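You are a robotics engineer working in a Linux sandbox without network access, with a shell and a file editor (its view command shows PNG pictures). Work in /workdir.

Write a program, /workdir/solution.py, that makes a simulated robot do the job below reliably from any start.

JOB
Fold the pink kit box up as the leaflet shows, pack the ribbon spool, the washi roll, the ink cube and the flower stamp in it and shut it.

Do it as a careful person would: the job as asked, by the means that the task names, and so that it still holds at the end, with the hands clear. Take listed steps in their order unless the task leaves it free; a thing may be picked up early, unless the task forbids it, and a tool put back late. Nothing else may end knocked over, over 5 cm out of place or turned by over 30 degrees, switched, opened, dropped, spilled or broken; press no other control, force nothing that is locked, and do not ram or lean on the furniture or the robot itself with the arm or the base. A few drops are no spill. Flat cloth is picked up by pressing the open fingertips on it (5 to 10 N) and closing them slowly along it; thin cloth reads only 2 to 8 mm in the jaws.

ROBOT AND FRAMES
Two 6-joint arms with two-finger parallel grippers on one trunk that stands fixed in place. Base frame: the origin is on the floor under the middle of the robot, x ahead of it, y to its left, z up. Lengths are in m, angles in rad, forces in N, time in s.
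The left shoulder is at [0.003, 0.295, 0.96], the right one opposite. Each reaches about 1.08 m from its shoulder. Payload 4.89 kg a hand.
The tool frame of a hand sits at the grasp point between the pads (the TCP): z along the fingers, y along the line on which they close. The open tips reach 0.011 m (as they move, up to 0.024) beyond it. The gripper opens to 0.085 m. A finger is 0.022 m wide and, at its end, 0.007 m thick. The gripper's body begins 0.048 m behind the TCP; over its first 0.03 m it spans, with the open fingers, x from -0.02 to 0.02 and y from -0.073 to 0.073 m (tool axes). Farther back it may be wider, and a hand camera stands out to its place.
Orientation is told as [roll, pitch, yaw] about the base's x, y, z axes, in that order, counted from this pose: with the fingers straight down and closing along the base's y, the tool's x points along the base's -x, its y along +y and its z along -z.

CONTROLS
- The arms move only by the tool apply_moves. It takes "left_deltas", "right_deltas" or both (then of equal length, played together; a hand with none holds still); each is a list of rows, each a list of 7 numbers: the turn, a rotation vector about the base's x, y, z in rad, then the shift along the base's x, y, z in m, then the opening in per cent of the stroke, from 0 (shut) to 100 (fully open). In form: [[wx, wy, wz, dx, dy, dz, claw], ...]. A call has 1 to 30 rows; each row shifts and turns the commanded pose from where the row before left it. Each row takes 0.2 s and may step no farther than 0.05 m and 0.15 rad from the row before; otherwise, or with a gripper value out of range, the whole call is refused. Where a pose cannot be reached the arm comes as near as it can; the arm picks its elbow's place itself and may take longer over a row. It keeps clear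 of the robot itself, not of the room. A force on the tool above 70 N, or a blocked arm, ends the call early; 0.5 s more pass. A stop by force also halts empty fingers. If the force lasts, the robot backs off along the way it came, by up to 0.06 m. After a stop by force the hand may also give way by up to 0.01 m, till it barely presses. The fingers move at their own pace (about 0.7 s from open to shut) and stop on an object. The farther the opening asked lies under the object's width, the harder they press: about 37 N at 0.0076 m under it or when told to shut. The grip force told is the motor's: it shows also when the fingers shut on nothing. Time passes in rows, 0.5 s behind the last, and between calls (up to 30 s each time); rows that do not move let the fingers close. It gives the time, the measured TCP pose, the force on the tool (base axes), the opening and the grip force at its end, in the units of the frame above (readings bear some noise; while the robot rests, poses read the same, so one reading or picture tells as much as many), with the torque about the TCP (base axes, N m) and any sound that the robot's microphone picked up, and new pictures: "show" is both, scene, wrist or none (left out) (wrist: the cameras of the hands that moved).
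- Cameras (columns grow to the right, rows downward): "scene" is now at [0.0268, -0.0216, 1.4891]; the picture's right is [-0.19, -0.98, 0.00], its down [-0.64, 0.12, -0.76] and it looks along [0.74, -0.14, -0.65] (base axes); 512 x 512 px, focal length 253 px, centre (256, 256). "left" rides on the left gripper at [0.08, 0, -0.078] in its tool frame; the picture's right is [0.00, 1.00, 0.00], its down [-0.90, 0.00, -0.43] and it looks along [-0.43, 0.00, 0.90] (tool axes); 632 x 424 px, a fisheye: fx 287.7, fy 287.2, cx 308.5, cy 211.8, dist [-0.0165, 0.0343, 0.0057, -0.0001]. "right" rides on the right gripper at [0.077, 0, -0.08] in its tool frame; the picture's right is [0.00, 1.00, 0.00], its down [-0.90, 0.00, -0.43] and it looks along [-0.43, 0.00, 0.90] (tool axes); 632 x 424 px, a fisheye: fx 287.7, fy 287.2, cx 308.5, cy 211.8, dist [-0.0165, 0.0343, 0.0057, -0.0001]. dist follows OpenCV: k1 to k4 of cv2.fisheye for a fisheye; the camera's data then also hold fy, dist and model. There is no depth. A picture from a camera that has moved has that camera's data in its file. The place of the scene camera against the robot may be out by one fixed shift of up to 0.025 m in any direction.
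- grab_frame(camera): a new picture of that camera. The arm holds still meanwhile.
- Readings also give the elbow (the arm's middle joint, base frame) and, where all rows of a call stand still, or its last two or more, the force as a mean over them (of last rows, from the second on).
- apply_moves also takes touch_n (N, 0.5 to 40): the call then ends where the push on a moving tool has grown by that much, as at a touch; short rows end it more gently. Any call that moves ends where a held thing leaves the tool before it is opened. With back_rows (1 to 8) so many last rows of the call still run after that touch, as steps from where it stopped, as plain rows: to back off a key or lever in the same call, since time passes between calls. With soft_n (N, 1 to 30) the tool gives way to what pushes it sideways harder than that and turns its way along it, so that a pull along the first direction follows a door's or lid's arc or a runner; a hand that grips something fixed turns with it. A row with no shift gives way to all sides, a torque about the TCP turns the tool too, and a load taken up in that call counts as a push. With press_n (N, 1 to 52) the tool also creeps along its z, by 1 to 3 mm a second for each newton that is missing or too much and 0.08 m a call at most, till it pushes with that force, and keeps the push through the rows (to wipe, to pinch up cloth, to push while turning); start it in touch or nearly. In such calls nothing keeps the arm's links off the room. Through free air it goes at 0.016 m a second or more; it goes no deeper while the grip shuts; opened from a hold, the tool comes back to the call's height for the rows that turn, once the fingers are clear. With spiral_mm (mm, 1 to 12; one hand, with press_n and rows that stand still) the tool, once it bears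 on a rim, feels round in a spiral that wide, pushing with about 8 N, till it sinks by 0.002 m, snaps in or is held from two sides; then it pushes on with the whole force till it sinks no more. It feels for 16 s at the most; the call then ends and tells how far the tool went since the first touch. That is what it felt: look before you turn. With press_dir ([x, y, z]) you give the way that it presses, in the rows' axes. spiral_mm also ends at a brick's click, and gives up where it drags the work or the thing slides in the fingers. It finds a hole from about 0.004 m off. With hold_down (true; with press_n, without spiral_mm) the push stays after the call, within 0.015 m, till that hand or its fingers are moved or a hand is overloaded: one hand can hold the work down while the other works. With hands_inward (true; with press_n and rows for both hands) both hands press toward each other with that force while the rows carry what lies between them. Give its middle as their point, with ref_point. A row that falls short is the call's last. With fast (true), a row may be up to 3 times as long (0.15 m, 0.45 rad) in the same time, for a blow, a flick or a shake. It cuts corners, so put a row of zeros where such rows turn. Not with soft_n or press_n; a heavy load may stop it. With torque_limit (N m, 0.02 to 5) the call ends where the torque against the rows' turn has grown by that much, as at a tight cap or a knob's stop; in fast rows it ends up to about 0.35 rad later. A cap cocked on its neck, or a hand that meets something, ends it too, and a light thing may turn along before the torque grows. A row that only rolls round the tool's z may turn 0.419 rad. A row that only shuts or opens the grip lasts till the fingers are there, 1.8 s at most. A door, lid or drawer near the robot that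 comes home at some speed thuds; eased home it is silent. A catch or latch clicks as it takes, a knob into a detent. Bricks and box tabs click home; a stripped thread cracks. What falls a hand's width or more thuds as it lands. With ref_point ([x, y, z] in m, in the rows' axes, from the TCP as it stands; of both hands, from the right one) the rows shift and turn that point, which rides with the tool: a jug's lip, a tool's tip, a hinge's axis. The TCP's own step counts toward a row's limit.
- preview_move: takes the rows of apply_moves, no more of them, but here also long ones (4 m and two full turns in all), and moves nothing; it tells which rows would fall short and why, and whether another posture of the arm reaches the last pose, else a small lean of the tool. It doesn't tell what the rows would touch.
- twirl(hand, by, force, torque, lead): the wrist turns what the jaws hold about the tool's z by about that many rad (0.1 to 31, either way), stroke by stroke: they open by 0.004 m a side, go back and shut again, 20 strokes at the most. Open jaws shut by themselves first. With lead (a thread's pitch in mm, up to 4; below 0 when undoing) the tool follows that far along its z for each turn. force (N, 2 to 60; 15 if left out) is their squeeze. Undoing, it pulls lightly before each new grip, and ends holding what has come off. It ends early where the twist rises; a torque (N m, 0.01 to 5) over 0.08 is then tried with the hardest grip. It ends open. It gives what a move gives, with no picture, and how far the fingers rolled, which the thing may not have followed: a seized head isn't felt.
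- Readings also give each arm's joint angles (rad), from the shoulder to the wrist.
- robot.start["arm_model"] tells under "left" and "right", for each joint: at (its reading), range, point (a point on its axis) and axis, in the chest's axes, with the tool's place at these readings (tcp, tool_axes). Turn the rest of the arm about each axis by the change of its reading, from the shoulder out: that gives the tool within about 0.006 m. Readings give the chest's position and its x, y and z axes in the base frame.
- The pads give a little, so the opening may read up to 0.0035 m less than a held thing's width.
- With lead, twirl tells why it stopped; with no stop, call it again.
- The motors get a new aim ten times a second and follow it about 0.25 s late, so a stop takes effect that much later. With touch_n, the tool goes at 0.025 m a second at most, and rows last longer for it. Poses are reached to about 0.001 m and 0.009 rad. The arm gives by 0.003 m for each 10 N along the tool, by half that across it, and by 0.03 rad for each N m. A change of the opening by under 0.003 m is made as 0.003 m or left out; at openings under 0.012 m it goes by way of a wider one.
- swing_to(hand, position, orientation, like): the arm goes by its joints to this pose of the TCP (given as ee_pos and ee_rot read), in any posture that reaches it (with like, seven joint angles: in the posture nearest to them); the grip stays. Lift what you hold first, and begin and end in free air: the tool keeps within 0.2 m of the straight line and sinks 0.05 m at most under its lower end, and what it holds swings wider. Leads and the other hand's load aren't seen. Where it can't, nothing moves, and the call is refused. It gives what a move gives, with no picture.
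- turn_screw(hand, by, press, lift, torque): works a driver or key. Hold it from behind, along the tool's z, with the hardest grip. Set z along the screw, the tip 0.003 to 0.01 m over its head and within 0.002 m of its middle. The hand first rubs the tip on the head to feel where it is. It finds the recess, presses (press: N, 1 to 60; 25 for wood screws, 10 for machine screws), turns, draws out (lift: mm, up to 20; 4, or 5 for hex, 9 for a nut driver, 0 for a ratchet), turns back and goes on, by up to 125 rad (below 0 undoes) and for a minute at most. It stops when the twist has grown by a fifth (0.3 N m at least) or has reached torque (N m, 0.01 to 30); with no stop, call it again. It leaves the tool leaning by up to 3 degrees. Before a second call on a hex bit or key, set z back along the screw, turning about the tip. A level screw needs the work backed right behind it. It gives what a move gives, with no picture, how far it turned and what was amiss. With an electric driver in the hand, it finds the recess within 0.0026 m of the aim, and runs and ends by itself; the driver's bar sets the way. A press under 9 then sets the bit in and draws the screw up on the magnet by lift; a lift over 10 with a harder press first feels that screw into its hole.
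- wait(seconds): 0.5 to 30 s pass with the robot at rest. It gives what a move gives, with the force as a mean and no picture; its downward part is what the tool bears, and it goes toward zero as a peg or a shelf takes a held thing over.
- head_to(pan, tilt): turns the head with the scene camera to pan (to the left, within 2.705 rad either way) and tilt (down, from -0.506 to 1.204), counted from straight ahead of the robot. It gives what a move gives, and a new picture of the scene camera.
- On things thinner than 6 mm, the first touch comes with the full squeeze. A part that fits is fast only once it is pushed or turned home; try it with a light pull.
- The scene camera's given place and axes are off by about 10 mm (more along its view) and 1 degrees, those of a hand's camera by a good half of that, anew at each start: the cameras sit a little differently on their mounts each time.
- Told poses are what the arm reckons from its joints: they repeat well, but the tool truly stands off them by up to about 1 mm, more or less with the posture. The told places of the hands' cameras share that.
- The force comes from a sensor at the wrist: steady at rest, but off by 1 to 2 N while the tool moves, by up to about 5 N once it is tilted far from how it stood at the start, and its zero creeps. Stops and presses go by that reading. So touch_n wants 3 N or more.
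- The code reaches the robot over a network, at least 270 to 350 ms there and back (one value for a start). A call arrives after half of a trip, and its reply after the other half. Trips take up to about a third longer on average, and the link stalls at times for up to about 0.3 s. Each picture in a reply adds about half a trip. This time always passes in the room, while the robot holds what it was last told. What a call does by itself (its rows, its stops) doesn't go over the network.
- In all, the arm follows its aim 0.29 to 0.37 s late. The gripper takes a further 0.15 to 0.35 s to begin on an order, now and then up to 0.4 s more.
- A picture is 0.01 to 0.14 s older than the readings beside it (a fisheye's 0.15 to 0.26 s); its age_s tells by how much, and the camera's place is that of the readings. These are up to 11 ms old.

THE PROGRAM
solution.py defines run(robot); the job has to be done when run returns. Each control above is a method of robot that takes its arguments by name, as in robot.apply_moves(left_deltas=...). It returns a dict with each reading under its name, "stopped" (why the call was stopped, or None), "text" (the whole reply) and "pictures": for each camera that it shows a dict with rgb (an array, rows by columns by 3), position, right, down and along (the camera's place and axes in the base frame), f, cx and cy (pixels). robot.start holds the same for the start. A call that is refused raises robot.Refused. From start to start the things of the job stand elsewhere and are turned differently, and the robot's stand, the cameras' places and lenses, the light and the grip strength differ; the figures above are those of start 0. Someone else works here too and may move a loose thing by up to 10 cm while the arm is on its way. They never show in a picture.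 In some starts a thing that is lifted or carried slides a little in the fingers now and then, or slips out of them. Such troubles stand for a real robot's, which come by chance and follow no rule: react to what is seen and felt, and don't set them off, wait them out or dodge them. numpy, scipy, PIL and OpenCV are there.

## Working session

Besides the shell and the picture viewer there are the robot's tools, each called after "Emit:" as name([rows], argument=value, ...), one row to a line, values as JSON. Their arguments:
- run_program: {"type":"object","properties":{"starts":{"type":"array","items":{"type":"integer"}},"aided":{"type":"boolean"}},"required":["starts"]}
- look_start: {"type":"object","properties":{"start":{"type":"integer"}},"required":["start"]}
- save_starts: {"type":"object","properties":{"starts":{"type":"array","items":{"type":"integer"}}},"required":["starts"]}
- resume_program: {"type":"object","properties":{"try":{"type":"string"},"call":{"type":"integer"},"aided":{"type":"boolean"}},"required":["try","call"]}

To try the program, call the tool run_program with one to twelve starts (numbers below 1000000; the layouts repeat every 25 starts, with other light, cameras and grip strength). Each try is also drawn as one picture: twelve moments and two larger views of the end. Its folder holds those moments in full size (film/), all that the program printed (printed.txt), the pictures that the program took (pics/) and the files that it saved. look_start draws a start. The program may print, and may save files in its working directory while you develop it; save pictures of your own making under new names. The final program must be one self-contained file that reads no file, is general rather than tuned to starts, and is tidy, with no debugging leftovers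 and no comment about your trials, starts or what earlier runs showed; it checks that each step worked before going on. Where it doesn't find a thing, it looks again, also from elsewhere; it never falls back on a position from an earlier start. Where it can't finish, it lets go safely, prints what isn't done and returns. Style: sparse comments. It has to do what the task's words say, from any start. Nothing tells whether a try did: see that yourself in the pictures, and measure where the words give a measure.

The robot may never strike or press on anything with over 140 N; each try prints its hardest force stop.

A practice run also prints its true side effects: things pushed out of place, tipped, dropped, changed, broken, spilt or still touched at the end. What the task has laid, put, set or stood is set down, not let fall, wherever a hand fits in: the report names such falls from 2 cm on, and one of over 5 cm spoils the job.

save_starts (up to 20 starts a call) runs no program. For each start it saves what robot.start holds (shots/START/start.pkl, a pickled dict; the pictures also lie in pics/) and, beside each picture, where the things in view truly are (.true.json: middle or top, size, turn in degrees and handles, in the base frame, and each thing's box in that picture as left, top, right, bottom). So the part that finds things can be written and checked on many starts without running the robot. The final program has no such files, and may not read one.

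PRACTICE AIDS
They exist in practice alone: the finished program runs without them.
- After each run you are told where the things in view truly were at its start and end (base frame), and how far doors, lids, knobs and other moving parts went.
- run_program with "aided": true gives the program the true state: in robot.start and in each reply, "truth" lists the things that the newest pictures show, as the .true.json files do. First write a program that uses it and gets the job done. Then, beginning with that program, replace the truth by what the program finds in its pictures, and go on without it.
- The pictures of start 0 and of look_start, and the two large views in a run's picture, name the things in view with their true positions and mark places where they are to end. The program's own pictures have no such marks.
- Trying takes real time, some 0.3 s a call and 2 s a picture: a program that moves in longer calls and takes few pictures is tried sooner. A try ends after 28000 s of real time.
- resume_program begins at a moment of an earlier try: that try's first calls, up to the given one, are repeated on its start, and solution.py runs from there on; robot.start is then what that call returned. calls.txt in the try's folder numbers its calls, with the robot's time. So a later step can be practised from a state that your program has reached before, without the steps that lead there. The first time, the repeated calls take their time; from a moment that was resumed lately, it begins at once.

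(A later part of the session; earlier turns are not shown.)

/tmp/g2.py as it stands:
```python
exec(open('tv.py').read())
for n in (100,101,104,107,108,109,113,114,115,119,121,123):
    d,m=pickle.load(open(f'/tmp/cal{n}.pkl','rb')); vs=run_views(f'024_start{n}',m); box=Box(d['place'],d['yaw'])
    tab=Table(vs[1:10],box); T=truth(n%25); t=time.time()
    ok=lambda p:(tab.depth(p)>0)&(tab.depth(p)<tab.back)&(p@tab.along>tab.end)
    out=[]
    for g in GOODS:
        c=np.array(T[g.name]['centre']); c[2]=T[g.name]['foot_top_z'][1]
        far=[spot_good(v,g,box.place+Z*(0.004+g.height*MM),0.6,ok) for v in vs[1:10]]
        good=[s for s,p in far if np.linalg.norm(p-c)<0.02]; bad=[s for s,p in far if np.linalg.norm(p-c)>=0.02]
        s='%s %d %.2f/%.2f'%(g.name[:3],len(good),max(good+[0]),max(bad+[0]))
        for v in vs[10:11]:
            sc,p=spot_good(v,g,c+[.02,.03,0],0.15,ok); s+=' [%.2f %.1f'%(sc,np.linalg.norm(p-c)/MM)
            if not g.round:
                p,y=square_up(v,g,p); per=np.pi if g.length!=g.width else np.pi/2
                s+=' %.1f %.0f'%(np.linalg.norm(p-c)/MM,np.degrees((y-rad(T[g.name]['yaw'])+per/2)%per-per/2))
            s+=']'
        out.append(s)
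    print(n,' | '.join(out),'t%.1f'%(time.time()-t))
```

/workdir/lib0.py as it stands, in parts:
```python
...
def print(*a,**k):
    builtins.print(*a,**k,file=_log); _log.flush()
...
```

```bash
cd /workdir; cat src/37_pack.py src/30_motion.py src/90_dev.py
```

```text
# ---------------------------------------------------------------- packing

class Item:
    """One of the goods: where the middle of its top was last seen, and the way its length lies."""

    def __init__(self, good, top, yaw=0.0):
        self.good, self.top, self.yaw, self.seen = good, np.array(top), yaw, False

    def packed(self, box):
        return self.seen and np.all(abs(box.local(self.top)[:2]) < [47, 32])

    def balls(self):
        good = self.good
        steps = np.array(list(itertools.product((-1.0, 0.0, 1.0), repeat=2)))
        if good.round:
            steps /= np.maximum(np.linalg.norm(steps, axis=1, keepdims=True), 1)
        centres = np.c_[steps * [good.length / 2 - 8, good.width / 2 - 8], np.full(9, -8.0)]
        return np.c_[Box(self.top, self.yaw).world(centres), np.full(9, 8 * MM)]

    def grip(self, spin, lean, play=0.0):
        """The jaws round it, turned by `spin` from its length and leant about their own line."""
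        good = self.good
        width = good.length if abs(math.sin(spin)) > 0.5 else good.width
        axes, middle = attitude(self.yaw + spin, lean * heading(self.yaw + spin)[:2]), good.height / 2 + 1
        beyond = (middle - 3 - 11 * abs(math.sin(lean))) / math.cos(lean)
        return self.top + (Z * (middle - good.height) + axes[:, 2] * (beyond - tip_depth(width))) * MM, axes, width + play


class Pack(Step):
    """Each attempt takes the next of the goods to its place in the box, or else to a spot nearer to it."""
    label, attempts = "pack the goods", 14
    leans = (0.0, -0.2, 0.2, -0.4, 0.4, -0.55, 0.55, -0.7, 0.7)

    def __init__(self):
        self.works = [Work(0.0, [tip_pose((*good.slot, z), yaw, width=46.0) for good in GOODS for z in (6, 90)], MIDDLE, None)
                      for yaw in rad([90, 270])]

    def transfers(self, job, item, goals):
        """Ways to take the item to one of the goals, as (score, hand, spin, lean, goal)."""
        others = np.vstack([other.balls() for other in job.items if other is not item] + [job.box.balls()])

        def room(hand, pose):
            least = path_ease(hand, [pose, shifted(pose, 0.07 * Z)], 0.003)
            if least < 0:
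                return least
            balls = body_balls(hand, *pose)
            return min(least, job.table.room_to_walls(balls), 3 * (gap(balls, others) + 0.002))

        for hand, lean, spin in itertools.product(HANDS, self.leans, rad(range(0, 360, 30 if item.good.round else 90))):
            least = room(hand, item.grip(spin, lean, 14))
            if least > 0:
                for cost, goal in goals(spin):
                    both = min(least, room(hand, goal.grip(spin, lean, 6)))
                    if both > 0:
                        swing = angle_between(item.grip(spin, lean), goal.grip(spin, lean))
                        yield min(both, 0.012) - 0.02 * abs(lean) - 0.001 * swing - cost, hand, spin, lean, goal

    def plan(self, job, item):
        good, box = item.good, job.box

        def slots(spin):
            top, outward = box.world([*good.slot, CARD + good.height]), box.way(np.sign(good.slot[0]) * X)
            return [(max(0.0005 * step, -0.004 * step), Item(good, top + step * outward, box.yaw + side * np.pi / 2 - spin))
                    for side in (-1, 1) for step in (0, -2, 2, -5, 5)]

        def stopovers(spin):
            return [(0.05 * np.linalg.norm(spot - box.place), Item(good, spot + good.height * MM * Z, yaw - spin))
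                    for spot in spots for yaw in rad(range(0, 360, 45))]

        best = max(self.transfers(job, item, slots), key=lambda way: way[0], default=None)
        if best is None:
            spots = job.bare_spots()[:4]
            best = max(self.transfers(job, item, stopovers), key=lambda way: way[0], default=None)
        if best is None:
            raise Setback(f"no hand can take the {good.name}")
        return best[1:]

    def perform(self, job, *_):
        item = next((item for item in job.items if not item.packed(job.box)), job.items[0])
        job.find(item)
        if item.packed(job.box):
            return
        hand, spin, lean, goal = self.plan(job, item)
        LOG('pack', item.good.name, hand, round(spin, 2), lean, job.box.local(goal.top).round())
        self.pick_up(job, hand, item, spin, lean)
        self.set_down(job, hand, goal.grip(spin, lean), goal)
        item.top, item.yaw = goal.top, goal.yaw

    @staticmethod
    def pick_up(job, hand, item, spin, lean):
        arms, name = job.arms, item.good.name
        job.travel(hand, shifted(item.grip(spin, lean, 14), 0.07 * Z))
        top, yaw = item.top, item.yaw
        if not job.sight(job.picture(hand), item, 0.03) or np.linalg.norm(item.top - top) > 0.008:
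            raise Setback(f"the {name} has been moved")
        item.yaw = yaw + np.clip(wrap(4 * (item.yaw - yaw)) / 4, -0.2, 0.2)
        item.seen = False
        arms.move(hand, [shifted(item.grip(spin, lean, 14), 0.025 * Z)])
        arms.move(hand, [item.grip(spin, lean, 14)], pace=5, touch_n=5)
        point, axes, _ = arms.aim[hand]
        high = (point - item.grip(spin, lean)[0])[2]
        REP(job, hand, 'at %s %.1f' % (name, high / MM))
        if high > 0.009:
            raise Setback(f"a finger came down on the {name}")
        pose = point + (0.002 if high > 0.001 else 0.0) * Z, axes, item.grip(spin, lean, -5)[2]
        arms.move(hand, [pose] * 5)
        REP(job, hand, 'grip')
        arms.load[hand] = np.c_[(item.balls()[:, :3] - point) @ axes, item.balls()[:, 3]]
        if arms.move(hand, [shifted(pose, 0.035 * Z)], pace=12) or not arms.holds(hand):
            raise Setback(f"the {name} did not stay in the fingers")

    @staticmethod
    def set_down(job, hand, pose, goal):
        arms, width = job.arms, pose[2]
        pose = shifted(pose, 0.0, job.arms.aim[hand][2])
        job.travel(hand, shifted(pose, 0.07 * Z))
        for aside in (0, 6, 11):
            above = shifted(pose, job.box.way(aside * np.sign(goal.good.slot[1]) * Y))
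            if arms.move(hand, [shifted(above, 0.026 * Z)], pace=15) or not arms.holds(hand):
                raise Setback(f"the {goal.good.name} slipped on the way")
            arms.move(hand, [shifted(above, -0.008 * Z)], pace=3, touch_n=3)
            REP(job, hand, 'down %.1f' % ((arms.aim[hand][0] - pose[0])[2] / MM))
            if (arms.aim[hand][0] - pose[0])[2] < 0.013:
                break
        pose = shifted(arms.aim[hand], 0.0, width + 6)
        arms.load[hand] = NOTHING
        arms.move(hand, [pose] * 4 + [shifted(pose, 0.07 * Z)], pace=15)

    def is_done(self, job, view):
        for item in job.items:
            if np.linalg.norm(item.top - job.box.place) < 0.12:
                job.sight(view, item, 0.04)
        return all(item.packed(job.box) for item in job.items)


def job_stages():
    """The steps in stages; within a stage their order is free."""
    base, lid = [(0, 50), (0, -50), (0, 0)], [(0, 125), (0, 160), (0, 225), (-30, 130), (30, 130)]
    stages = [
        [Crease("stand a side up", ("side", side), WALL, (0, -30, 30), base, 150, 82) for side in (-1, 1)],
        [Ear(kind, side) for kind in ("front ear", "back ear") for side in (-1, 1)],
        [LiftFront()], [RollFront()],
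        [Crease("fold a wing of the lid", ("wing", side), 40, (195,), lid, 160, 90) for side in (-1, 1)]
        + [Crease("fold the lid's flap", "flap", 39.4, (0, -40, 40), lid, 140, 74)],
        [LiftLid()], [BackWall()], [Pack()], [Shut()],
    ]
    after = {}
    for stage in stages:
        before = after
        after = dict(collections.ChainMap(*[step.result for step in stage], before))
        for step in stage:
            step.scenery = [before, after] + [{**after, **sweep} for sweep in step.sweeps]
    return stages

# ---------------------------------------------------------------- moving the hands

NOTHING = np.zeros((0, 4))


class Failed(Exception):
    """The job cannot go on."""


class Setback(Exception):
    """A step has to be broken off and begun again."""


def between(a, b, share):
    spin = Rotation.from_matrix(b[1] @ a[1].T).as_rotvec()
    return a[0] + share * (b[0] - a[0]), turn(spin, share) @ a[1], b[2]


def angle_between(a, b):
    return math.acos(min(max((np.sum(a[1] * b[1]) - 1) / 2, -1), 1))


def shifted(pose, step, width=None):
    return pose[0] + step, pose[1], pose[2] if width is None else width


def backed(pose, distance, width=None):
    return shifted(pose, -distance * pose[1][:, 2], width)


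def shoulder(hand):
    return SHOULDER * [1, 1 if hand == "left" else -1, 1]


def towards_arm(hand, point):
    return unit((shoulder(hand) - point) * [1, 1, 0])


def ease(hand, pose):
    """Room left to the arm's limits, scaled like a clearance in m; negative when out of reach."""
    posture = arm_posture(hand, pose[0], pose[1])
    if posture is None:
        return -1.0
    joints, spare, _ = posture
    return min(1.5 * (spare - 0.003), 0.15 * min((joints - JOINT_LOW).min(), (JOINT_HIGH - joints).min()) - 0.006)


def path_ease(hand, poses, least=0.0):
    """The least ease along the poses; -1 if it falls below `least` or the wrist would have to unwind."""
    worst = 0.02
    for pose in poses:
        worst = min(worst, ease(hand, pose))
        if worst < least:
            return -1.0
    rolls = [arm_posture(hand, *pose[:2])[0][5] for pose in poses]
    return worst if np.all(np.abs(np.diff(rolls)) < np.pi) else -1.0


class Arms:
    def __init__(self, robot):
        self.robot = robot
        self.state = dict(robot.start)
        self.aim = {hand: self.measured(hand) for hand in HANDS}
        self.load = {hand: NOTHING for hand in HANDS}
        self.clicks = 0

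    def call(self, name, **arguments):
        reply = getattr(self.robot, name)(**arguments)
        self.state.update(reply)
        self.clicks += "".join(re.findall("heard:.*", reply["text"])).count("click")
        return reply

    def measured(self, hand):
        axes = Rotation.from_euler("xyz", self.state[hand + "_ee_rot"]).as_matrix() @ DOWN
        return np.array(self.state[hand + "_ee_pos"]), axes, min(self.opening(hand), 85.0)

    def opening(self, hand):
        return self.state[hand + "_gripper_width"] / MM

    def force(self, hand):
        return np.array(self.state[hand + "_wrist_force"])

    def holds(self, hand):
        return self.state[hand + "_finger_force"] > 8 and self.opening(hand) > self.aim[hand][2] + 0.5

    def balls(self, hand):
        return body_balls(hand, *self.aim[hand], np.inf)

    def steps(self, hand, way, pace):
        """Cuts a list of poses into steps of at most `pace` mm."""
        poses = []
        for a, b in zip([self.aim[hand]] + list(way), way):
            count = int(np.ceil(max(np.linalg.norm(b[0] - a[0]) / MM / pace, angle_between(a, b) / 0.13, 1e-3)))
            poses += [between(a, b, (i + 1) / count) for i in range(count)]
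        return poses

    def rows(self, hand, poses):
        return [[*Rotation.from_matrix(b[1] @ a[1].T).as_rotvec().tolist(), *(b[0] - a[0]).tolist(),
                 float(np.clip(b[2] / 0.85, 0, 100))] for a, b in zip([self.aim[hand]] + poses, poses)]

    def move(self, hand, way, pace=45.0, show="none", carrying=False, **options):
        """Runs one hand through the poses; gives the reason if it was stopped on the way."""
        poses = self.steps(hand, way, pace)
        while poses:
            batch, poses = poses[:30], poses[30:]
            stopped = self.call("apply_moves", **{hand + "_deltas": self.rows(hand, batch)},
                                show="none" if poses else show, **options)["stopped"]
            self.aim[hand] = batch[-1]
            if stopped or "press_n" in options:
                self.aim[hand] = self.measured(hand)[:2] + (batch[-1][2],)
            if stopped and "left the tool" in stopped and not (carrying or len(self.load[hand])):
                row = int(re.search(r"row (\d+)", stopped).group(1))
                poses = self.steps(hand, batch[min(row, len(batch) - 1):] + poses, pace)
            elif stopped:
                return stopped

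    def move_both(self, goals):
        stopped = self.call("apply_moves", show="none",
                            **{hand + "_deltas": self.rows(hand, [goal]) for hand, goal in goals.items()})["stopped"]
        for hand, goal in goals.items():
            self.aim[hand] = self.measured(hand)[:2] + (goal[2],) if stopped else goal
        return stopped

    def route(self, hand, goal, clearance, floor, margin):
        """A way through free air: out of the present pose, across, and into the goal."""
        start, other = self.aim[hand], self.balls(OTHER[hand])
        if gap(body_balls(hand, *goal), other) < margin:
            return None
        (yaw0, lean0), (yaw1, lean1) = yaw_and_lean(start[1]), yaw_and_lean(goal[1])
        roll = arm_posture(hand, *goal[:2])[0][5] - arm_posture(hand, *start[:2], np.inf)[0][5]
        roll *= 1 if hand == "left" else -1
        spin = roll + wrap(yaw1 - yaw0 - roll)

        def room(pose):
            balls = np.vstack([body_balls(hand, *pose, np.inf), carried(self.load[hand], *pose[:2])])
            return min(gap(balls, other) - margin, clearance(balls))

        tight = [(pose, min(room(pose), 0.012) - 0.003) for pose in (start, goal)]

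        def slack(pose):
            if ease(hand, pose) < -0.002:
                return -1.0
            return room(pose) - min(near + 0.15 * np.linalg.norm(pose[0] - end[0]) for end, near in tight + [(pose, 0.012)])

        inward, aside = towards_arm(hand, (start[0] + goal[0]) / 2), Y * np.sign(shoulder(hand)[1])
        bows = (0 * inward, 0.08 * inward, 0.18 * inward, 0.1 * aside)
        best, best_slack = None, -0.01
        for bow, height, axial in itertools.product(bows, (0.06, 0.085, 0.12, 0.18, 0.25), (False, True)):
            ends = []
            for point, axes, _ in (start, goal):
                up = -axes[:, 2] if axial else Z
                ends.append(point + up * max(floor + height - point[2], 0) / max(up[2], 0.5))
            count = int(max(np.linalg.norm(ends[1] - ends[0]) + 2 * np.linalg.norm(bow), 0.01) / 0.04 + 1)
            count = max(count, int(np.hypot(spin, np.linalg.norm(lean1 - lean0)) / 0.125) + 1)
            way = [(ends[0] + s * (ends[1] - ends[0]) + bow * np.sin(np.pi * s),
                    attitude(yaw0 + s * spin, lean0 + s * (lean1 - lean0)), goal[2] if s else start[2])
                   for s in np.linspace(0, 1, count + 1)] + [goal]
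            probes = [between(start, way[0], s) for s in (0.25, 0.5, 0.75)] + way[:-1]
            probes += [between(way[-2], goal, s) for s in (0.25, 0.5, 0.75)]
            least = 1.0
            for pose in probes:
                least = min(least, slack(pose))
                if least <= best_slack:
                    break
            if least >= 0:
                return way
            if least > best_slack:
                best, best_slack = way, least
        return best


import os, re, builtins, traceback, pickle, time as _time
np.set_printoptions(suppress=True, linewidth=200)
_m = re.search(r'start(\d+)', os.getcwd()); START = int(_m.group(1)) if _m else -1
_log = open('log.txt', 'w')
def LOG(*a):
    builtins.print(*a, file=_log); _log.flush()
TRUTH = {}; NCALL = [0]; FIT = {}; NPIC = [0]
_SHORT = {'left side': 'Ls', 'right side': 'Rs', 'left front ear': 'Lfe', 'right front ear': 'Rfe', 'left back ear': 'Lbe', 'right back ear': 'Rbe', 'front wall': 'fr', 'wall top': 'top', 'inner wall': 'in', 'back wall': 'bk', 'lid': 'lid', 'lid flap': 'flap', 'left lid wing': 'Lw', 'right lid wing': 'Rw'}
def _truth(r):
    t = r.get('truth') or []
    t = t['things'] if isinstance(t, dict) else t
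    return {x['name']: x for x in t}
_call = Arms.call
def _logged(self, name, **k):
    r = _call(self, name, **k); NCALL[0] += 1
    self.fresh = _truth(r) if r.get('pictures') else {}
    TRUTH.update(self.fresh)
    if name == 'grab_frame':
        os.makedirs('v', exist_ok=True); p = dict(r['pictures'][k['camera']]); p['rgb'] = cv2.imencode('.png', np.asarray(p['rgb']))[1]
        pickle.dump((k['camera'], p, self.fresh, JOB[0].box and JOB[0].box.__dict__, JOB[0].mounts, JOB[0].outcomes), open('v/%03d.pkl' % NCALL[0], 'wb'))
    if r.get('stopped') and 'as much as was asked' not in r['stopped']: LOG('   #%d STOP' % NCALL[0], r['stopped'][:120])
    for l in r.get('text', '').split('\n'):
        if re.search('sound|heard|click|thud|short|clear of', l): LOG('   #%d TXT' % NCALL[0], l[:150])
    return r
Arms.call = _logged
AIDED = [False]; PICS = True
def _angles(fr): return ' '.join('%s=%.0f' % (_SHORT.get(k[13:], k[13:]), v['now']) for k, v in sorted(fr.items()) if k.startswith('pink kit') and abs(v.get('now', 0)) > 0.5)
def REP(job, hand, tag, pic=False):
    a = job.arms; b = job.box; m = a.measured(hand); d = ''
    if pic and PICS and AIDED[0]:
        a.call('grab_frame', camera=hand); fr = a.fresh; B = fr.get('pink kit box'); d = _angles(fr)
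        if B: d += ' box %s %.0f t%s' % (b.local(B['centre']).round(0), np.degrees(wrap(rad(B['yaw']) - b.yaw)), B.get('tilt'))
    LOG('  #%d t%.0f %s %s tcp%s e%s F%s w%.1f/%.0f |' % (NCALL[0], a.state['time'], hand[0], tag, b.local(m[0]).round(), ((m[0] - a.aim[hand][0]) @ b.axes / MM).round(1), (a.force(hand) @ b.axes).round(1), a.opening(hand), a.state[hand + '_finger_force']), d)
def _name(k): return k if isinstance(k, str) else 'LR'[k[1] > 0] + ''.join(w[0] for w in k[0].split())
def SEEN(job, tag, box, *more):
    fr = getattr(job.arms, 'fresh', {}); B = fr.get('pink kit box') or (TRUTH.get('pink kit box') if 'survey' in tag else None); d = ''
    if B: d = 'err%s %.1f z%.1f' % (-box.local(B['centre'])[:2].round(1), np.degrees(wrap(box.yaw - rad(B['yaw']))), (box.place[2] - 0.74) / MM)
    LOG('  #%d %s' % (NCALL[0], tag), box.place[:2].round(3), round(np.degrees(wrap(box.yaw)), 1), d, *more, 'n%d' % FIT.get('n', 0),
        *([] if 'confirm' in tag else ['fit', ' '.join('%s=%.0f' % (_name(k), v) for k, v in box.folds.items() if v), '| true', _angles(fr)]))
def ITEM(job, item, score):
    t = getattr(job.arms, 'fresh', {}).get(item.good.name); d = ''
    if t: d = 'err%s %.0f tilt%s' % (((item.top - t['centre'])[:2] / MM).round(1), (np.degrees(item.yaw) - t['yaw'] + 45) % 90 - 45, t.get('tilt'))
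    LOG('   #%d item' % NCALL[0], item.good.name[:5], round(float(score), 2), job.box.local(item.top).round(), d)
def CHECKPOINT(job):
    st = dict(box=job.box.__dict__, mounts=job.mounts, tints=job.tints, table=job.table.__dict__, holder=job.holder, hold=job.hold and tuple(job.hold), aim=job.arms.aim, wary=job.wary,
              items=[(i.top, i.yaw) for i in job.items], seen=[i.seen for i in job.items], left=[[(s.label, list(s.result)) for s in g] for g in job.stages], truth=TRUTH)
    pickle.dump(st, open('ck_%03d.pkl' % NCALL[0], 'wb')); LOG('CK', NCALL[0])
def RESTORE(job, path):
    st = pickle.load(open(path, 'rb')); NCALL[0] = int(path[-7:-4]); TRUTH.update(st['truth'])
    job.box = Box([0, 0, 0], 0); job.box.__dict__.update(st['box']); job.mounts.update(st['mounts']); job.tints.update(st.get('tints', {}))
    job.table = Table.__new__(Table); job.table.__dict__.update(st['table'])
    job.holder, job.hold, job.wary = st['holder'], st['hold'] and Hold(*st['hold']), st['wary']; job.arms.aim = st['aim']
    job.items = [Item(g, *i) for g, i in zip(GOODS, st['items'])]
    left = [x for g in st['left'] for x in g]
    if '/026_' in path and any('roll the' in x[0] for x in left): left.append((LiftFront.label, list(LiftFront.result)))
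    job.stages = [g for g in ([s for s in g if (s.label, list(s.result)) in left] for g in job.stages) if g]
    for i, s in zip(job.items, st.get('seen', [])): i.seen = s
def END(job):
    job.arms.call('grab_frame', camera='scene')
    LOG('END t%.0f calls %d cpu %.0f left %d |' % (job.arms.state['time'], NCALL[0], _time.process_time(), sum(map(len, job.stages))), _angles(TRUTH))
JOB = [None]; _init = Job.__init__
def _init2(job, robot): JOB[0] = job; _init(job, robot)
Job.__init__ = _init2
_run = run; RESUME = {}
def run(robot):
    TRUTH.update(_truth(robot.start)); AIDED[0] = bool(TRUTH)
    if START in RESUME: Job.survey = lambda job: RESTORE(job, '/workdir/runs/%s_start%d/ck_%03d.pkl' % (RESUME[START][0], START, RESUME[START][1]))
    try: _run(robot)
    except Exception: LOG(traceback.format_exc())
```

View /workdir/start0/pics/000_scene.png

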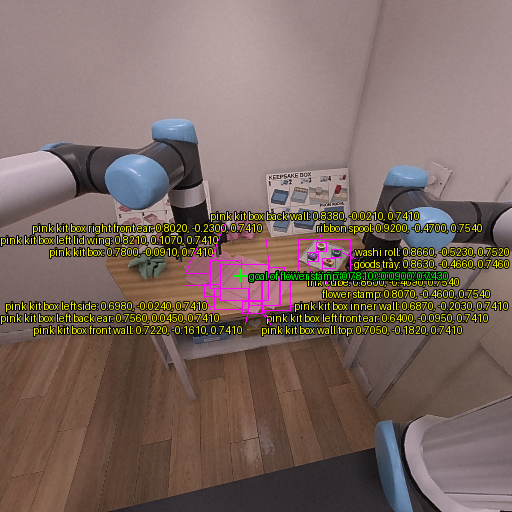

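```bash
cd /workdir; ls pics ex old runs | head -150; ls runs/001* | head
```

```text
ex:
dbg.py
e1.py
e2.py
e3.py
e4.py
e5.py
f1.py
f2.py
f3.py
f4.py
f5.py
f6.py
g1.py
g2.py
none.py
s1.py

old:
fake_v1.py
solution_032.py
src_026
src_032
src_v1

pics:

runs:
003_start10
004_start10
005_start10
006_start10
006_start12
006_start20
006_start9
007_start10
007_start12
007_start20
007_start9
008_start1
008_start26
009_start1
009_start26
010_start10
010_start12
010_start37
011_start12
011_start16
011_start9
012_start12
012_start9
013_start12
013_start16
013_start9
014_start12
014_start37
014_start9
015_start37
016_start37
017_start37
018_start112
018_start12
018_start137
018_start37
018_start62
018_start87
019_start12
020_start12
021_start12
022_start12
022_start37
022_start62
022_start87
023_start62
024_start100
024_start101
024_start104
024_start107
024_start108
024_start109
024_start113
024_start114
024_start115
024_start119
024_start121
024_start123
025_start200
025_start204
025_start209
025_start214
026_start201
026_start202
026_start203
026_start205
026_start206
026_start207
026_start208
026_start210
026_start213
026_start215
026_start217
026_start223
027_start206
028_start206
029_start211
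029_start212
029_start216
029_start218
029_start219
029_start220
029_start221
029_start222
029_start224
029_start226
029_start232
029_start240
030_start226
031_start250
031_start251
031_start254
031_start257
031_start259
031_start261
031_start262
031_start264
031_start265
031_start268
031_start269
031_start274
032_start302
032_start303
032_start305
032_start306
032_start307
032_start308
032_start310
032_start313
032_start316
032_start317
032_start320
032_start321ls: cannot access 'runs/001*': No such file or directory
```

```bash
cd /workdir; cat src/10_kin.py; cat fake.py; cat fakeall.sh; cat /tmp/rs.py; cat ex/g2.py
```

```text
import collections
import contextlib
import functools
import itertools
import math
import re

import cv2
import numpy as np
from scipy import ndimage
from scipy.optimize import least_squares
from scipy.spatial.distance import cdist
from scipy.spatial.transform import Rotation

X, Y, Z = np.eye(3)
MM = 0.001
HANDS = ("left", "right")
OTHER = {"left": "right", "right": "left"}
DOWN = np.diag([-1.0, 1.0, -1.0])
rad = np.radians


def unit(v):
    v = np.asarray(v, float)
    return v / np.linalg.norm(v)


def turn(axis, angle):
    return cv2.Rodrigues(np.asarray(axis, float) * angle)[0]


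def wrap(angle):
    return (angle + np.pi) % (2 * np.pi) - np.pi


def heading(angle):
    return np.array([math.cos(angle), math.sin(angle), 0.0])


def attitude(yaw, lean=(0.0, 0.0)):
    """Tool axes: fingers down, turned by yaw, then the wrist leant along the vector `lean` (rad)."""
    return turn([-lean[1], lean[0], 0.0], 1.0) @ turn(Z, yaw) @ DOWN


def yaw_and_lean(axes):
    up = -axes[:, 2]
    size = np.hypot(up[0], up[1])
    lean = up[:2] / max(size, 1e-9) * np.arctan2(size, up[2])
    level = turn([lean[1], -lean[0], 0.0], 1.0) @ axes
    return np.arctan2(-level[0, 1], level[1, 1]), lean


# ---------------------------------------------------------------- arm and hand model

JOINT_LOW = rad([-170, -95, 2, -66, 10, -175])
JOINT_HIGH = rad([170, 112, 164, 273, 170, 175])
SHOULDER = np.array([0.06, 0.42, 0.96])
UPPER_ARM, FOREARM, SIDE_STEP, WRIST_STEP, HAND_LENGTH = 0.425, 0.392, 0.134, 0.1, 0.242
# Balls along the links: first and last share of the link, how many, radius.
LINKS = [(0, 1.15, 4, 0.065), (0, 1, 9, 0.05), (-0.2, 1, 5, 0.045), (-0.25, 1, 5, 0.045)]
LINK_MIX = np.array([np.eye(5)[i] * (1 - s) + np.eye(5)[i + 1] * s
                     for i, (a, b, n, _) in enumerate(LINKS) for s in np.linspace(a, b, n)])
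LINK_RADII = np.array([radius for _, _, n, radius in LINKS for _ in range(n)])


def arm_posture(hand, point, axes, stretch=0.0):
    """Joint angles, spare reach and the links' landmarks for a tool pose; None if out of reach by over `stretch`."""
    mirror = np.array([1.0, 1.0 if hand == "left" else -1.0, 1.0])
    tool_x, tool_z = axes[:, 0] * mirror, axes[:, 2] * mirror
    wrist = point * mirror - HAND_LENGTH * tool_z - SHOULDER
    radius = math.hypot(wrist[0], wrist[1])
    if radius < 0.25:
        return None
    q1 = -math.atan2(wrist[1], wrist[0]) - math.asin(SIDE_STEP / radius)
    ahead, across = heading(-q1), heading(np.pi / 2 - q1)
    pitch = math.atan2(-tool_z @ ahead, -tool_z[2])
    step = ahead * math.cos(pitch) - Z * math.sin(pitch)
    knuckle = wrist - WRIST_STEP * step
    u, v = knuckle @ ahead, knuckle[2]
    spare = UPPER_ARM + FOREARM - math.hypot(u, v)
    if spare <= -stretch:
        return None
    q3 = math.acos(min(max((u * u + v * v - UPPER_ARM**2 - FOREARM**2) / (2 * UPPER_ARM * FOREARM), -1), 1))
    q2 = math.atan2(u, v) - math.atan2(FOREARM * math.sin(q3), UPPER_ARM + FOREARM * math.cos(q3))
    q5 = math.acos(min(max(-tool_z @ across, -1), 1))
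    q6 = math.atan2(-axes[:, 1] * mirror @ step * mirror[1], -step @ tool_x)
    elbow = UPPER_ARM * (ahead * math.sin(q2) + Z * math.cos(q2))
    marks = np.array([elbow - 0.19 * across, elbow, knuckle + SIDE_STEP * across, knuckle, wrist])
    return np.array([q1, q2, q3, q2 + q3 - pitch, q5, q6]), spare, (marks + SHOULDER) * mirror


def finger_joint(width):
    y = 37.0 - (85.4 - width) / 2
    return 13.2 + y, np.sqrt(57.5**2 - y * y) - 77.5


def tip_depth(width):
    """How far (mm) the fingertips lie beyond the tool point at this opening (mm)."""
    return finger_joint(width)[1] + 44.5


@functools.lru_cache(maxsize=None)
def hand_balls(width):
    """The gripper and its camera as balls (centre, radius) in the tool frame."""
    y, z = finger_joint(width)
    shut = 1 - width / 85.0
    crank = np.array([62.0 - 6.5 * shut**2, -87.6 + 23.8 * shut])
    bars = [((width / 2 + 4, z + 40.5), (width / 2 + 4, z + 11), 7, 4, 6),
            ((width / 2 + 8, z + 35), (y + 14, z), 4, 6, 5), ((y + 18, z - 6.5), crank, 6, 7, 5),
            ((y, z), (13.2, -77.5), 12, 7, 5), (crank, (30.6, -83.5), 6, 7, 3)]
    balls = [(sx * x, sy * b, c, r) for a, e, x, r, n in bars for b, c in np.linspace(a, e, n)
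             for sx in (-1, 1) for sy in (-1, 1)]
    balls += [(0, 0, -68, 22), (78, 0, -84, 21), (52, 0, -90, 14), (-44, 0, -84, 17)]
    return np.array(balls + [(0, 0, z, 41) for z in np.linspace(-266, -82, 8)]) * MM


def carried(balls, point, axes):
    return np.hstack([balls[:, :3] @ axes.T + point, balls[:, 3:]])


def tool_balls(point, axes, width):
    return carried(hand_balls(round(width)), point, axes)


def body_balls(hand, point, axes, width, stretch=0.0):
    marks = arm_posture(hand, point, axes, stretch)[2]
    return np.vstack([np.hstack([LINK_MIX @ marks, LINK_RADII[:, None]]), tool_balls(point, axes, width)])


def gap(a, b, beyond=0.03):
    """The least distance between two sets of balls, or `beyond` if it is larger."""
    for _ in range(2):
        low, high = (b[:, :3] - b[:, 3:]).min(0) - beyond, (b[:, :3] + b[:, 3:]).max(0) + beyond
        a, b = b, a[((a[:, :3] + a[:, 3:] > low) & (a[:, :3] - a[:, 3:] < high)).all(1)]
        if not len(b):
            return beyond
    return min(beyond, (cdist(a[:, :3], b[:, :3]) - a[:, 3:] - b[:, 3]).min())

"""Kinematic stand-in for the robot: checks that a plan runs through."""
import sys,os,pickle,json,glob,types,numpy as np
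sys.path.insert(0,'/workdir'); import cam
from scipy.spatial.transform import Rotation
def truth(n):
    T={}
    for c in ('scene','left','right'):
        for t in json.load(open(f'/workdir/shots/{n%25}/pics/000_{c}.true.json'))['things']: T[t['name']]=t
    return T
def within(name):
    f=sys._getframe()
    while f:
        if f.f_code.co_qualname.startswith(name): return True
        f=f.f_back
    return False
class Fake:
    class Refused(Exception): pass
    def __init__(s,n,G):
        s.G=G; s.start=pickle.load(open(f'/workdir/shots/{n%25}/start.pkl','rb'))
        s.st=dict(s.start); s.st['pictures']={}; s.st['text']=''
    def apply_moves(s,left_deltas=None,right_deltas=None,show='none',**k):
        s.st['stopped']=None; G=s.G; job=s.job
        s.st['text']='heard: click'*(within('RollFront'))
        for h,rows in (('left',left_deltas),('right',right_deltas)):
            if not rows: continue
            p=np.array(s.st[h+'_ee_pos']); R=Rotation.from_euler('xyz',s.st[h+'_ee_rot'])
            assert len(rows)<=30
            for r in rows:
                assert np.linalg.norm(r[:3])<=.15 and np.linalg.norm(r[3:6])<=.05,r
                p=p+r[3:6]; R=Rotation.from_rotvec(r[:3])*R
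                pose=(p,R.as_matrix()@G['DOWN'],r[6]*.85)
                if G['ease'](h,pose)<-0.0045: G['LOG']('   FAKE unreachable',h,p.round(3)); continue
                o=G['OTHER'][h]; b=G['body_balls'](h,*pose,0.02)
                g=G['gap'](b,job.arms.balls(o))
                if g<-0.002: G['LOG']('   FAKE arms touch %.3f'%g,h,p.round(3))
                if job.table and job.table.room_to_walls(b)<-0.005: G['LOG']('   FAKE wall %.3f'%job.table.room_to_walls(b),h,p.round(3))
            if 'touch_n' in k and (k['touch_n']<5): p=p+[0,0,0.004]; s.st['stopped']='as much as was asked'
            if 'press_n' in k: p=p-[0,0,0.005]
            s.st[h+'_wrist_force']=[0,0,k.get('press_n',0)]
            w=rows[-1][6]*0.00085; grip=0.02<w<0.04 and within('Pack.pick') or len(job.arms.load[h])
            s.st[h+'_ee_pos']=list(p); s.st[h+'_ee_rot']=list(R.as_euler('xyz')); s.st[h+'_gripper_width']=w+0.004*bool(grip); s.st[h+'_finger_force']=30*bool(grip)
            n=len(rows)
        s.st['time']+=n*0.2+0.9
        return dict(s.st)
    def wait(s,seconds): s.st['time']+=seconds; return dict(s.st)
    def grab_frame(s,camera): s.st['time']+=0.6; return dict(s.st,pictures={})
def patch(G,robot,n):
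    Job=G['Job']
    def survey(job):
        robot.job=job
        d,m=pickle.load(open(f'/tmp/cal{n}.pkl','rb')); job.box=G['Box'](d['place'][:2].tolist()+[0.74],d['yaw']); job.mounts.update(m)
        views=[]
        for f in sorted(glob.glob(f'/workdir/runs/024_start{n}/pics/*.png')):
            b=f.split('/')[-1][:-4]
            if b[:3] in('000','001'): continue
            p=cam.load(f); p['position']=np.array(p['position']); views.append(G['View'](b[4:],p,job.mounts))
        job.table=G['Table'](views[:9],job.box); T=truth(n)
        job.items=[G['Item'](g,T[g.name]['centre'][:2]+[0.744+g.height/1000],np.radians(T[g.name]['yaw'])) for g in G['GOODS']]
        for h in G['HANDS']: job.park(h)
    def picture(job,c): job.arms.call('grab_frame',camera=c); return types.SimpleNamespace(name=c)
    def locate(job,view,strict): job.box=job.box.folded(job.outcomes[0]); job.outcomes=[{}]; return True
    def sight(job,view,item,span):
        real=next(i for i in job.items if i.good is item.good)
        if np.linalg.norm((real.top-item.top)[:2])>span: return False
        item.seen=True; return True
    Job.survey,Job.picture,Job.locate,Job.sight,Job.confirm=survey,picture,locate,sight,lambda job,*h:None
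    G['Arms'].call=G['_call']
    G['REP']=lambda *a:None; G['CHECKPOINT']=lambda job:G['LOG']('   cpu %.1f'%G['_time'].process_time())
if __name__=='__main__':
    for n in map(int,sys.argv[1:]):
        d=f'/tmp/fake_start{n}'; os.makedirs(d,exist_ok=True); os.chdir(d)
        G={}; exec(compile(open('/workdir/solution.py').read(),'solution.py','exec'),G)
        r=Fake(n,G); patch(G,r,n); G['run'](r)
#!/bin/bash
cd /workdir; export OMP_NUM_THREADS=1 OPENBLAS_NUM_THREADS=1
echo ${@:-100 101 104 107 108 109 113 114 115 119 121 123} | xargs -n1 -P2 python3 fake.py
for n in ${@:-100 101 104 107 108 109 113 114 115 119 121 123}; do echo "--- $n"; grep -E "haul|ROUTE_|FAKE|SETBACK|END|Error|Failed" /tmp/fake_start$n/log.txt | cut -c1-150 | awk '{k=$1 $2} k!=p||$1!="FAKE"{print} {p=k}' | head -14; done
import sys,os,pickle,types,numpy as np
os.makedirs('/tmp/x_start0',exist_ok=True); os.chdir('/tmp/x_start0')
G={}; exec(compile(open('/workdir/solution.py').read(),'solution.py','exec'),G); globals().update(G)
def restored(path):
    r=types.SimpleNamespace(start=pickle.load(open('/workdir/shots/0/start.pkl','rb')))
    job=Job(r); RESTORE(job,'/workdir/runs/'+path); return job
RESUME={211:('029',125),226:('029',110),219:('029',130)}
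_att=Job.attempt
def att(self,step,plan):
    r=_att(self,step,plan)
    if isinstance(step,RollFront): raise Failed('enough')
    return r
Job.attempt=att
```

```bash
cd /workdir; ls runs/032_start302 runs/032_start302/pics | head -100; ls shots/0 shots/0/pics; cat shots.py; ls /tmp/*.png | head -50
```

```text
runs/032_start302:
calls.txt
film
film.png
pics
printed.txt
solution.py

runs/032_start302/pics:
000_left.json
000_left.png
000_right.json
000_right.png
000_scene.json
000_scene.png
001_scene.json
001_scene.png
005_left.json
005_left.png
007_left.json
007_left.png
010_left.json
010_left.png
013_left.json
013_left.png
017_right.json
017_right.png
019_right.json
019_right.png
022_right.json
022_right.png
025_right.json
025_right.png
035_scene.json
035_scene.png
039_left.json
039_left.png
043_left.json
043_left.png
058_right.json
058_right.png
064_left.json
064_left.png
071_left.json
071_left.png
074_left.json
074_left.png
077_left.json
077_left.png
091_right.json
091_right.png
094_left.json
094_left.png
098_left.json
098_left.png
107_right.json
107_right.png
115_right.json
115_right.png
119_right.json
119_right.png
122_right.json
122_right.png
131_left.json
131_left.png
139_left.json
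139_left.png
142_left.json
142_left.png
146_left.json
146_left.png
157_right.json
157_right.png
178_right.json
178_right.png
183_right.json
183_right.png
186_right.json
186_right.png
196_left.json
196_left.png
200_right.json
200_right.png
204_right.json
204_right.png
214_left.json
214_left.png
225_left.json
225_left.png
228_right.json
228_right.png
231_right.json
231_right.png
239_left.json
239_left.png
242_right.json
242_right.png
245_right.json
245_right.png
252_left.json
shots/0:
pics
start.pkl

shots/0/pics:
000_left.json
000_left.png
000_left.true.json
000_right.json
000_right.png
000_right.true.json
000_scene.json
000_scene.png
000_scene.true.json
import sys,pickle,cv2,numpy as np
cols,sc=int(sys.argv[1]),float(sys.argv[2]); ims=[]
for a in sys.argv[3:]:
    run,ns=a.split(':')
    for n in ns.split(','):
        name,p,*_=pickle.load(open(f'runs/{run}/v/{int(n):03d}.pkl','rb')); im=cv2.imdecode(p['rgb'],1)[:,:,::-1]
        im=cv2.resize(im,(int(632*sc),int(424*sc)),interpolation=cv2.INTER_AREA); cv2.putText(im,f'{run[-3:]} #{n} {name}',(4,14),0,.45,(0,255,255),1); ims.append(im)
while len(ims)%cols: ims.append(ims[0]*0)
cv2.imwrite('v.png',np.vstack([np.hstack(ims[i:i+cols]) for i in range(0,len(ims),cols)]))ls: cannot access '/tmp/*.png': No such file or directory
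```

```bash
cd /workdir; python3 - <<'E'
import cv2,glob,numpy as np
fs=sorted(glob.glob('runs/032_start302/pics/0[0-2]*_[lr]*.png'))[:12]
ims=[cv2.putText(cv2.resize(cv2.imread(f),(421,283)),f[-14:],(4,14),0,.5,(0,255,255),1) for f in fs]
while len(ims)%4: ims.append(ims[0]*0)
cv2.imwrite('v.png',np.vstack([np.hstack(ims[i:i+4]) for i in range(0,len(ims),4)]))
E
```

```text
(no output)
```

View /workdir/v.png

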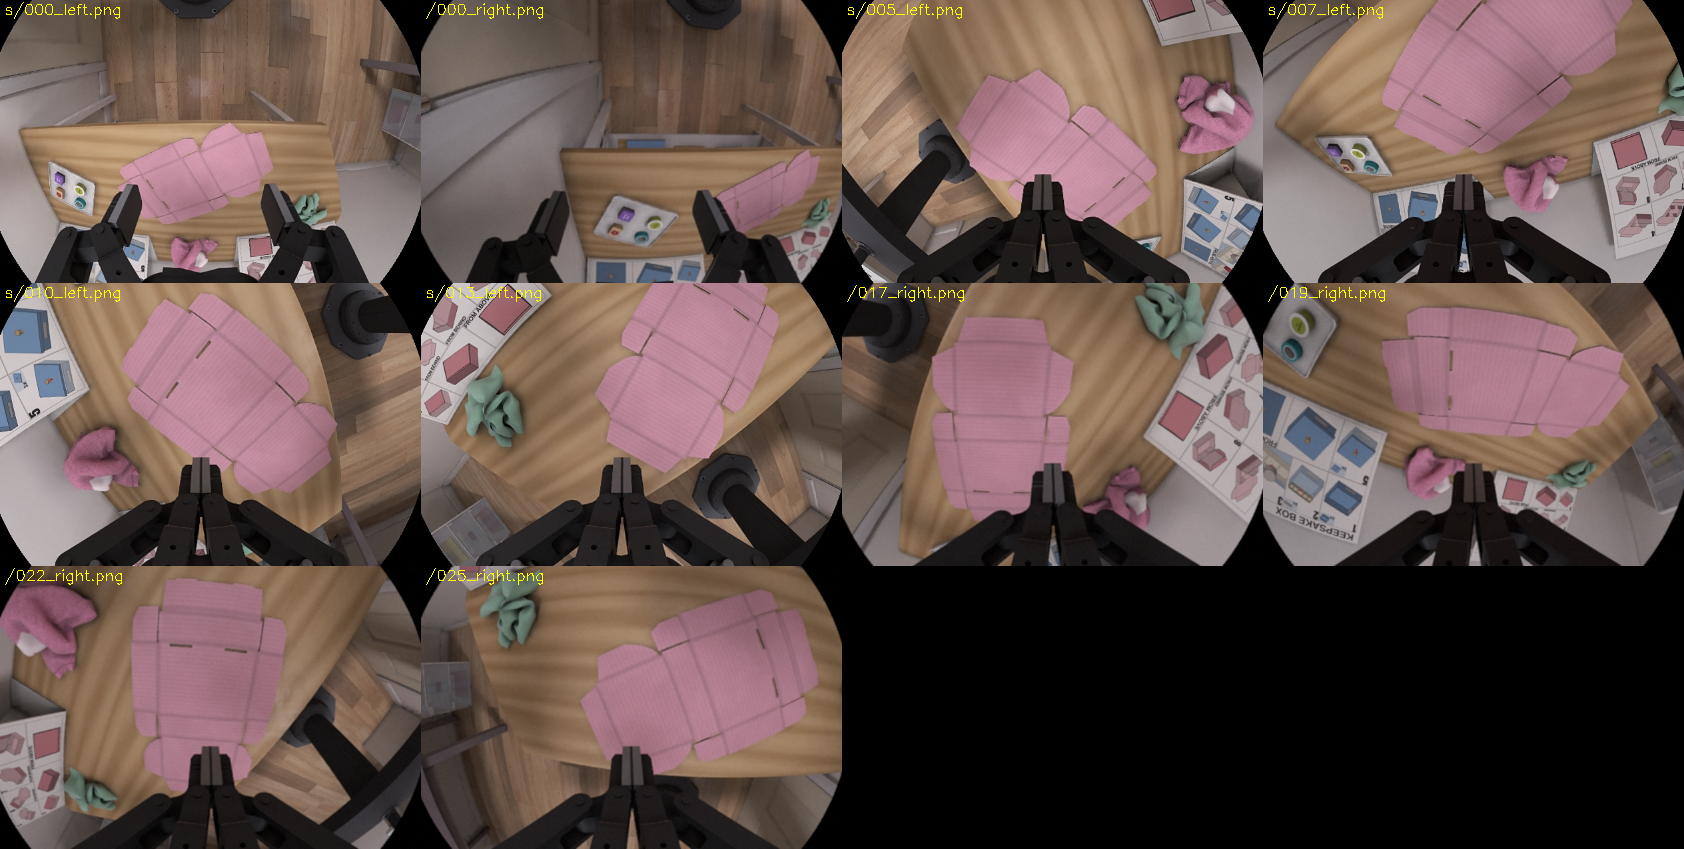

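```bash
cd /workdir; ls runs/003_start10 runs/003_start10/pics runs/004_start10/pics | head -60; head -40 ex/e1.py; ls /tmp | head -80
```

```text
runs/003_start10:
calls.txt
film
film.png
pics
printed.txt
solution.py

runs/003_start10/pics:
000_left.json
000_left.png
000_right.json
000_right.png
000_scene.json
000_scene.png
002_left.json
002_left.png
003_left.json
003_left.png
005_left.json
005_left.png
006_left.json
006_left.png
007_left.json
007_left.png
010_left.json
010_left.png
010_scene.json
010_scene.png
011_left.json
011_left.png
012_left.json
012_left.png
013_left.json
013_left.png
013_scene.json
013_scene.png

runs/004_start10/pics:
000_left.json
000_left.png
000_right.json
000_right.png
000_scene.json
000_scene.png
002_left.json
002_left.png
004_left.json
004_left.png
005_left.json
005_left.png
006_left.json
006_left.png
008_left.json
008_left.png
009_left.json
009_left.png
010_left.json
010_left.png
012_left.json
def run(robot):
    b=Bot(robot)
    B=b.truth['pink kit box']; c=np.array(B['centre'][:2]+[0.74]); Q=Rz(rad(B['yaw']))
    def pose(tip,z,y):
        R=Q@frame(z,y); return c+Q@np.array(tip)/1000-R[:,2]*TIP,R
    def rep(tag,h):
        p,R=b.meas(h); print(tag,'t',b.st['time'],'tip',(Q.T@(p+R[:,2]*TIP-c)*1000).round(1),'F',b.st[h+'_wrist_force'],'other',b.st[('left' if h=='right' else 'right')+'_wrist_force'],b.angles())
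    zr=[0.1,0.55,-1]
    b.go('right',[pose([20,-20,100],zr,[0,1,0])+(0,),pose([20,-20,12],zr,[0,1,0])]); rep('above','right')
    r=b.go('right',[b.cmd['right']],press_n=10,hold_down=True,press_dir=[0,0,-1]); rep('hold','right'); print(r['text'])
    zl=[0,0,-1]; yl=[-1,0,0]
    b.go('left',[pose([-145,20,150],zl,yl)+(0,),pose([-145,20,6],zl,yl)],show='both'); rep('down','left')
    r=b.go('left',[pose([-145,20,-5],zl,yl)],step=0.0005,touch_n=3); rep('touch','left'); print(r['text'])
    p,R=b.meas('left'); z0=(p+R[:,2]*TIP-c)[2]*1000+1.0
    b.go('left',[pose([-145,20,z0],zl,yl)]); rep('up','left')
    r=b.go('left',[pose([-131,20,z0],zl,yl)],step=0.0005,touch_n=3); rep('edge','left')
    p,R=b.meas('left'); x0=(Q.T@(p+R[:,2]*TIP-c))[0]*1000
    for a in (5,10,20,30,45,60):
        b.go('left',[pose([x0+48*(1-np.cos(rad(a)))+0.3,20,z0+48*np.sin(rad(a))*(1 if a<25 else 0.7)],zl,yl)],step=0.002,show='both'); rep('lift%d'%a,'left')
    for x in (-100,-92,-85,-78):
        b.go('left',[pose([x,20,35],zl,yl)],step=0.003,show='scene'); rep('push','left')
        b.go('left',[pose([-135,20,35],zl,yl)],step=0.01,show='both'); rep('back','left')
    for t in (5,20):
        b.take(robot.wait(seconds=t)); b.take(robot.grab_frame(camera='left')); rep('wait','left')
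40_job_v1.py
bash_jobs.1000
bash_tool_15020ed8-6847-4d4f-a713-148942a738e2
c1.py
c2.py
c3.py
cal100.pkl
cal101.pkl
cal104.pkl
cal107.pkl
cal108.pkl
cal109.pkl
cal113.pkl
cal114.pkl
cal115.pkl
cal119.pkl
cal121.pkl
cal123.pkl
cols.pkl
e.py
fake_start0
fake_start10
fake_start100
fake_start101
fake_start104
fake_start107
fake_start108
fake_start109
fake_start113
fake_start114
fake_start115
fake_start119
fake_start12
fake_start121
fake_start123
fake_start15
fake_start16
fake_start23
fake_start37
fake_start4
fake_start62
fake_start7
fake_start9
final.py
g1.py
g2.py
g3.py
p.py
rs.py
t.py
t2.py
t3.py
t4.py
ties.py
top.py
tt.py
x_start0
```

```bash
cd /workdir; python3 - <<'E'
import cv2,glob,numpy as np
best=[]
for f in glob.glob('runs/03[12]_*/pics/0[0-3]*_[lr]*.png'):
    im=cv2.imread(f); s=cv2.resize(im,(158,106),interpolation=cv2.INTER_AREA).astype(float)
    b,g,r=s[...,0],s[...,1],s[...,2]
    red=(r>1.45*g)&(b<1.2*g)&(b>0.92*g)&(r>70)
    grey=(abs(r-g)<0.12*g)&(abs(b-g)<0.12*g)&(g>110)
    near=cv2.blur(grey.astype(np.float32),(11,11))>0.3
    n,l,st,c=cv2.connectedComponentsWithStats((red&near).astype(np.uint8))
    k=((st[1:,4]>8)&(st[1:,4]<200)).sum()
    best.append((k*(red&near).sum()**.5,f))
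best.sort(reverse=True); print(best[:6])
ims=[cv2.imread(f) for _,f in best[:6]]
cv2.imwrite('v.png',np.vstack([np.hstack(ims[i:i+3]) for i in range(0,6,3)]))
E
```

```text
[(np.float64(68.92024376045111), 'runs/031_start250/pics/017_right.png'), (np.float64(52.44044240850758), 'runs/031_start265/pics/024_right.png'), (np.float64(51.96152422706632), 'runs/031_start269/pics/005_right.png'), (np.float64(50.11985634456667), 'runs/032_start302/pics/017_right.png'), (np.float64(49.749371855331), 'runs/031_start259/pics/013_left.png'), (np.float64(49.63869458396343), 'runs/032_start317/pics/012_left.png')]
```

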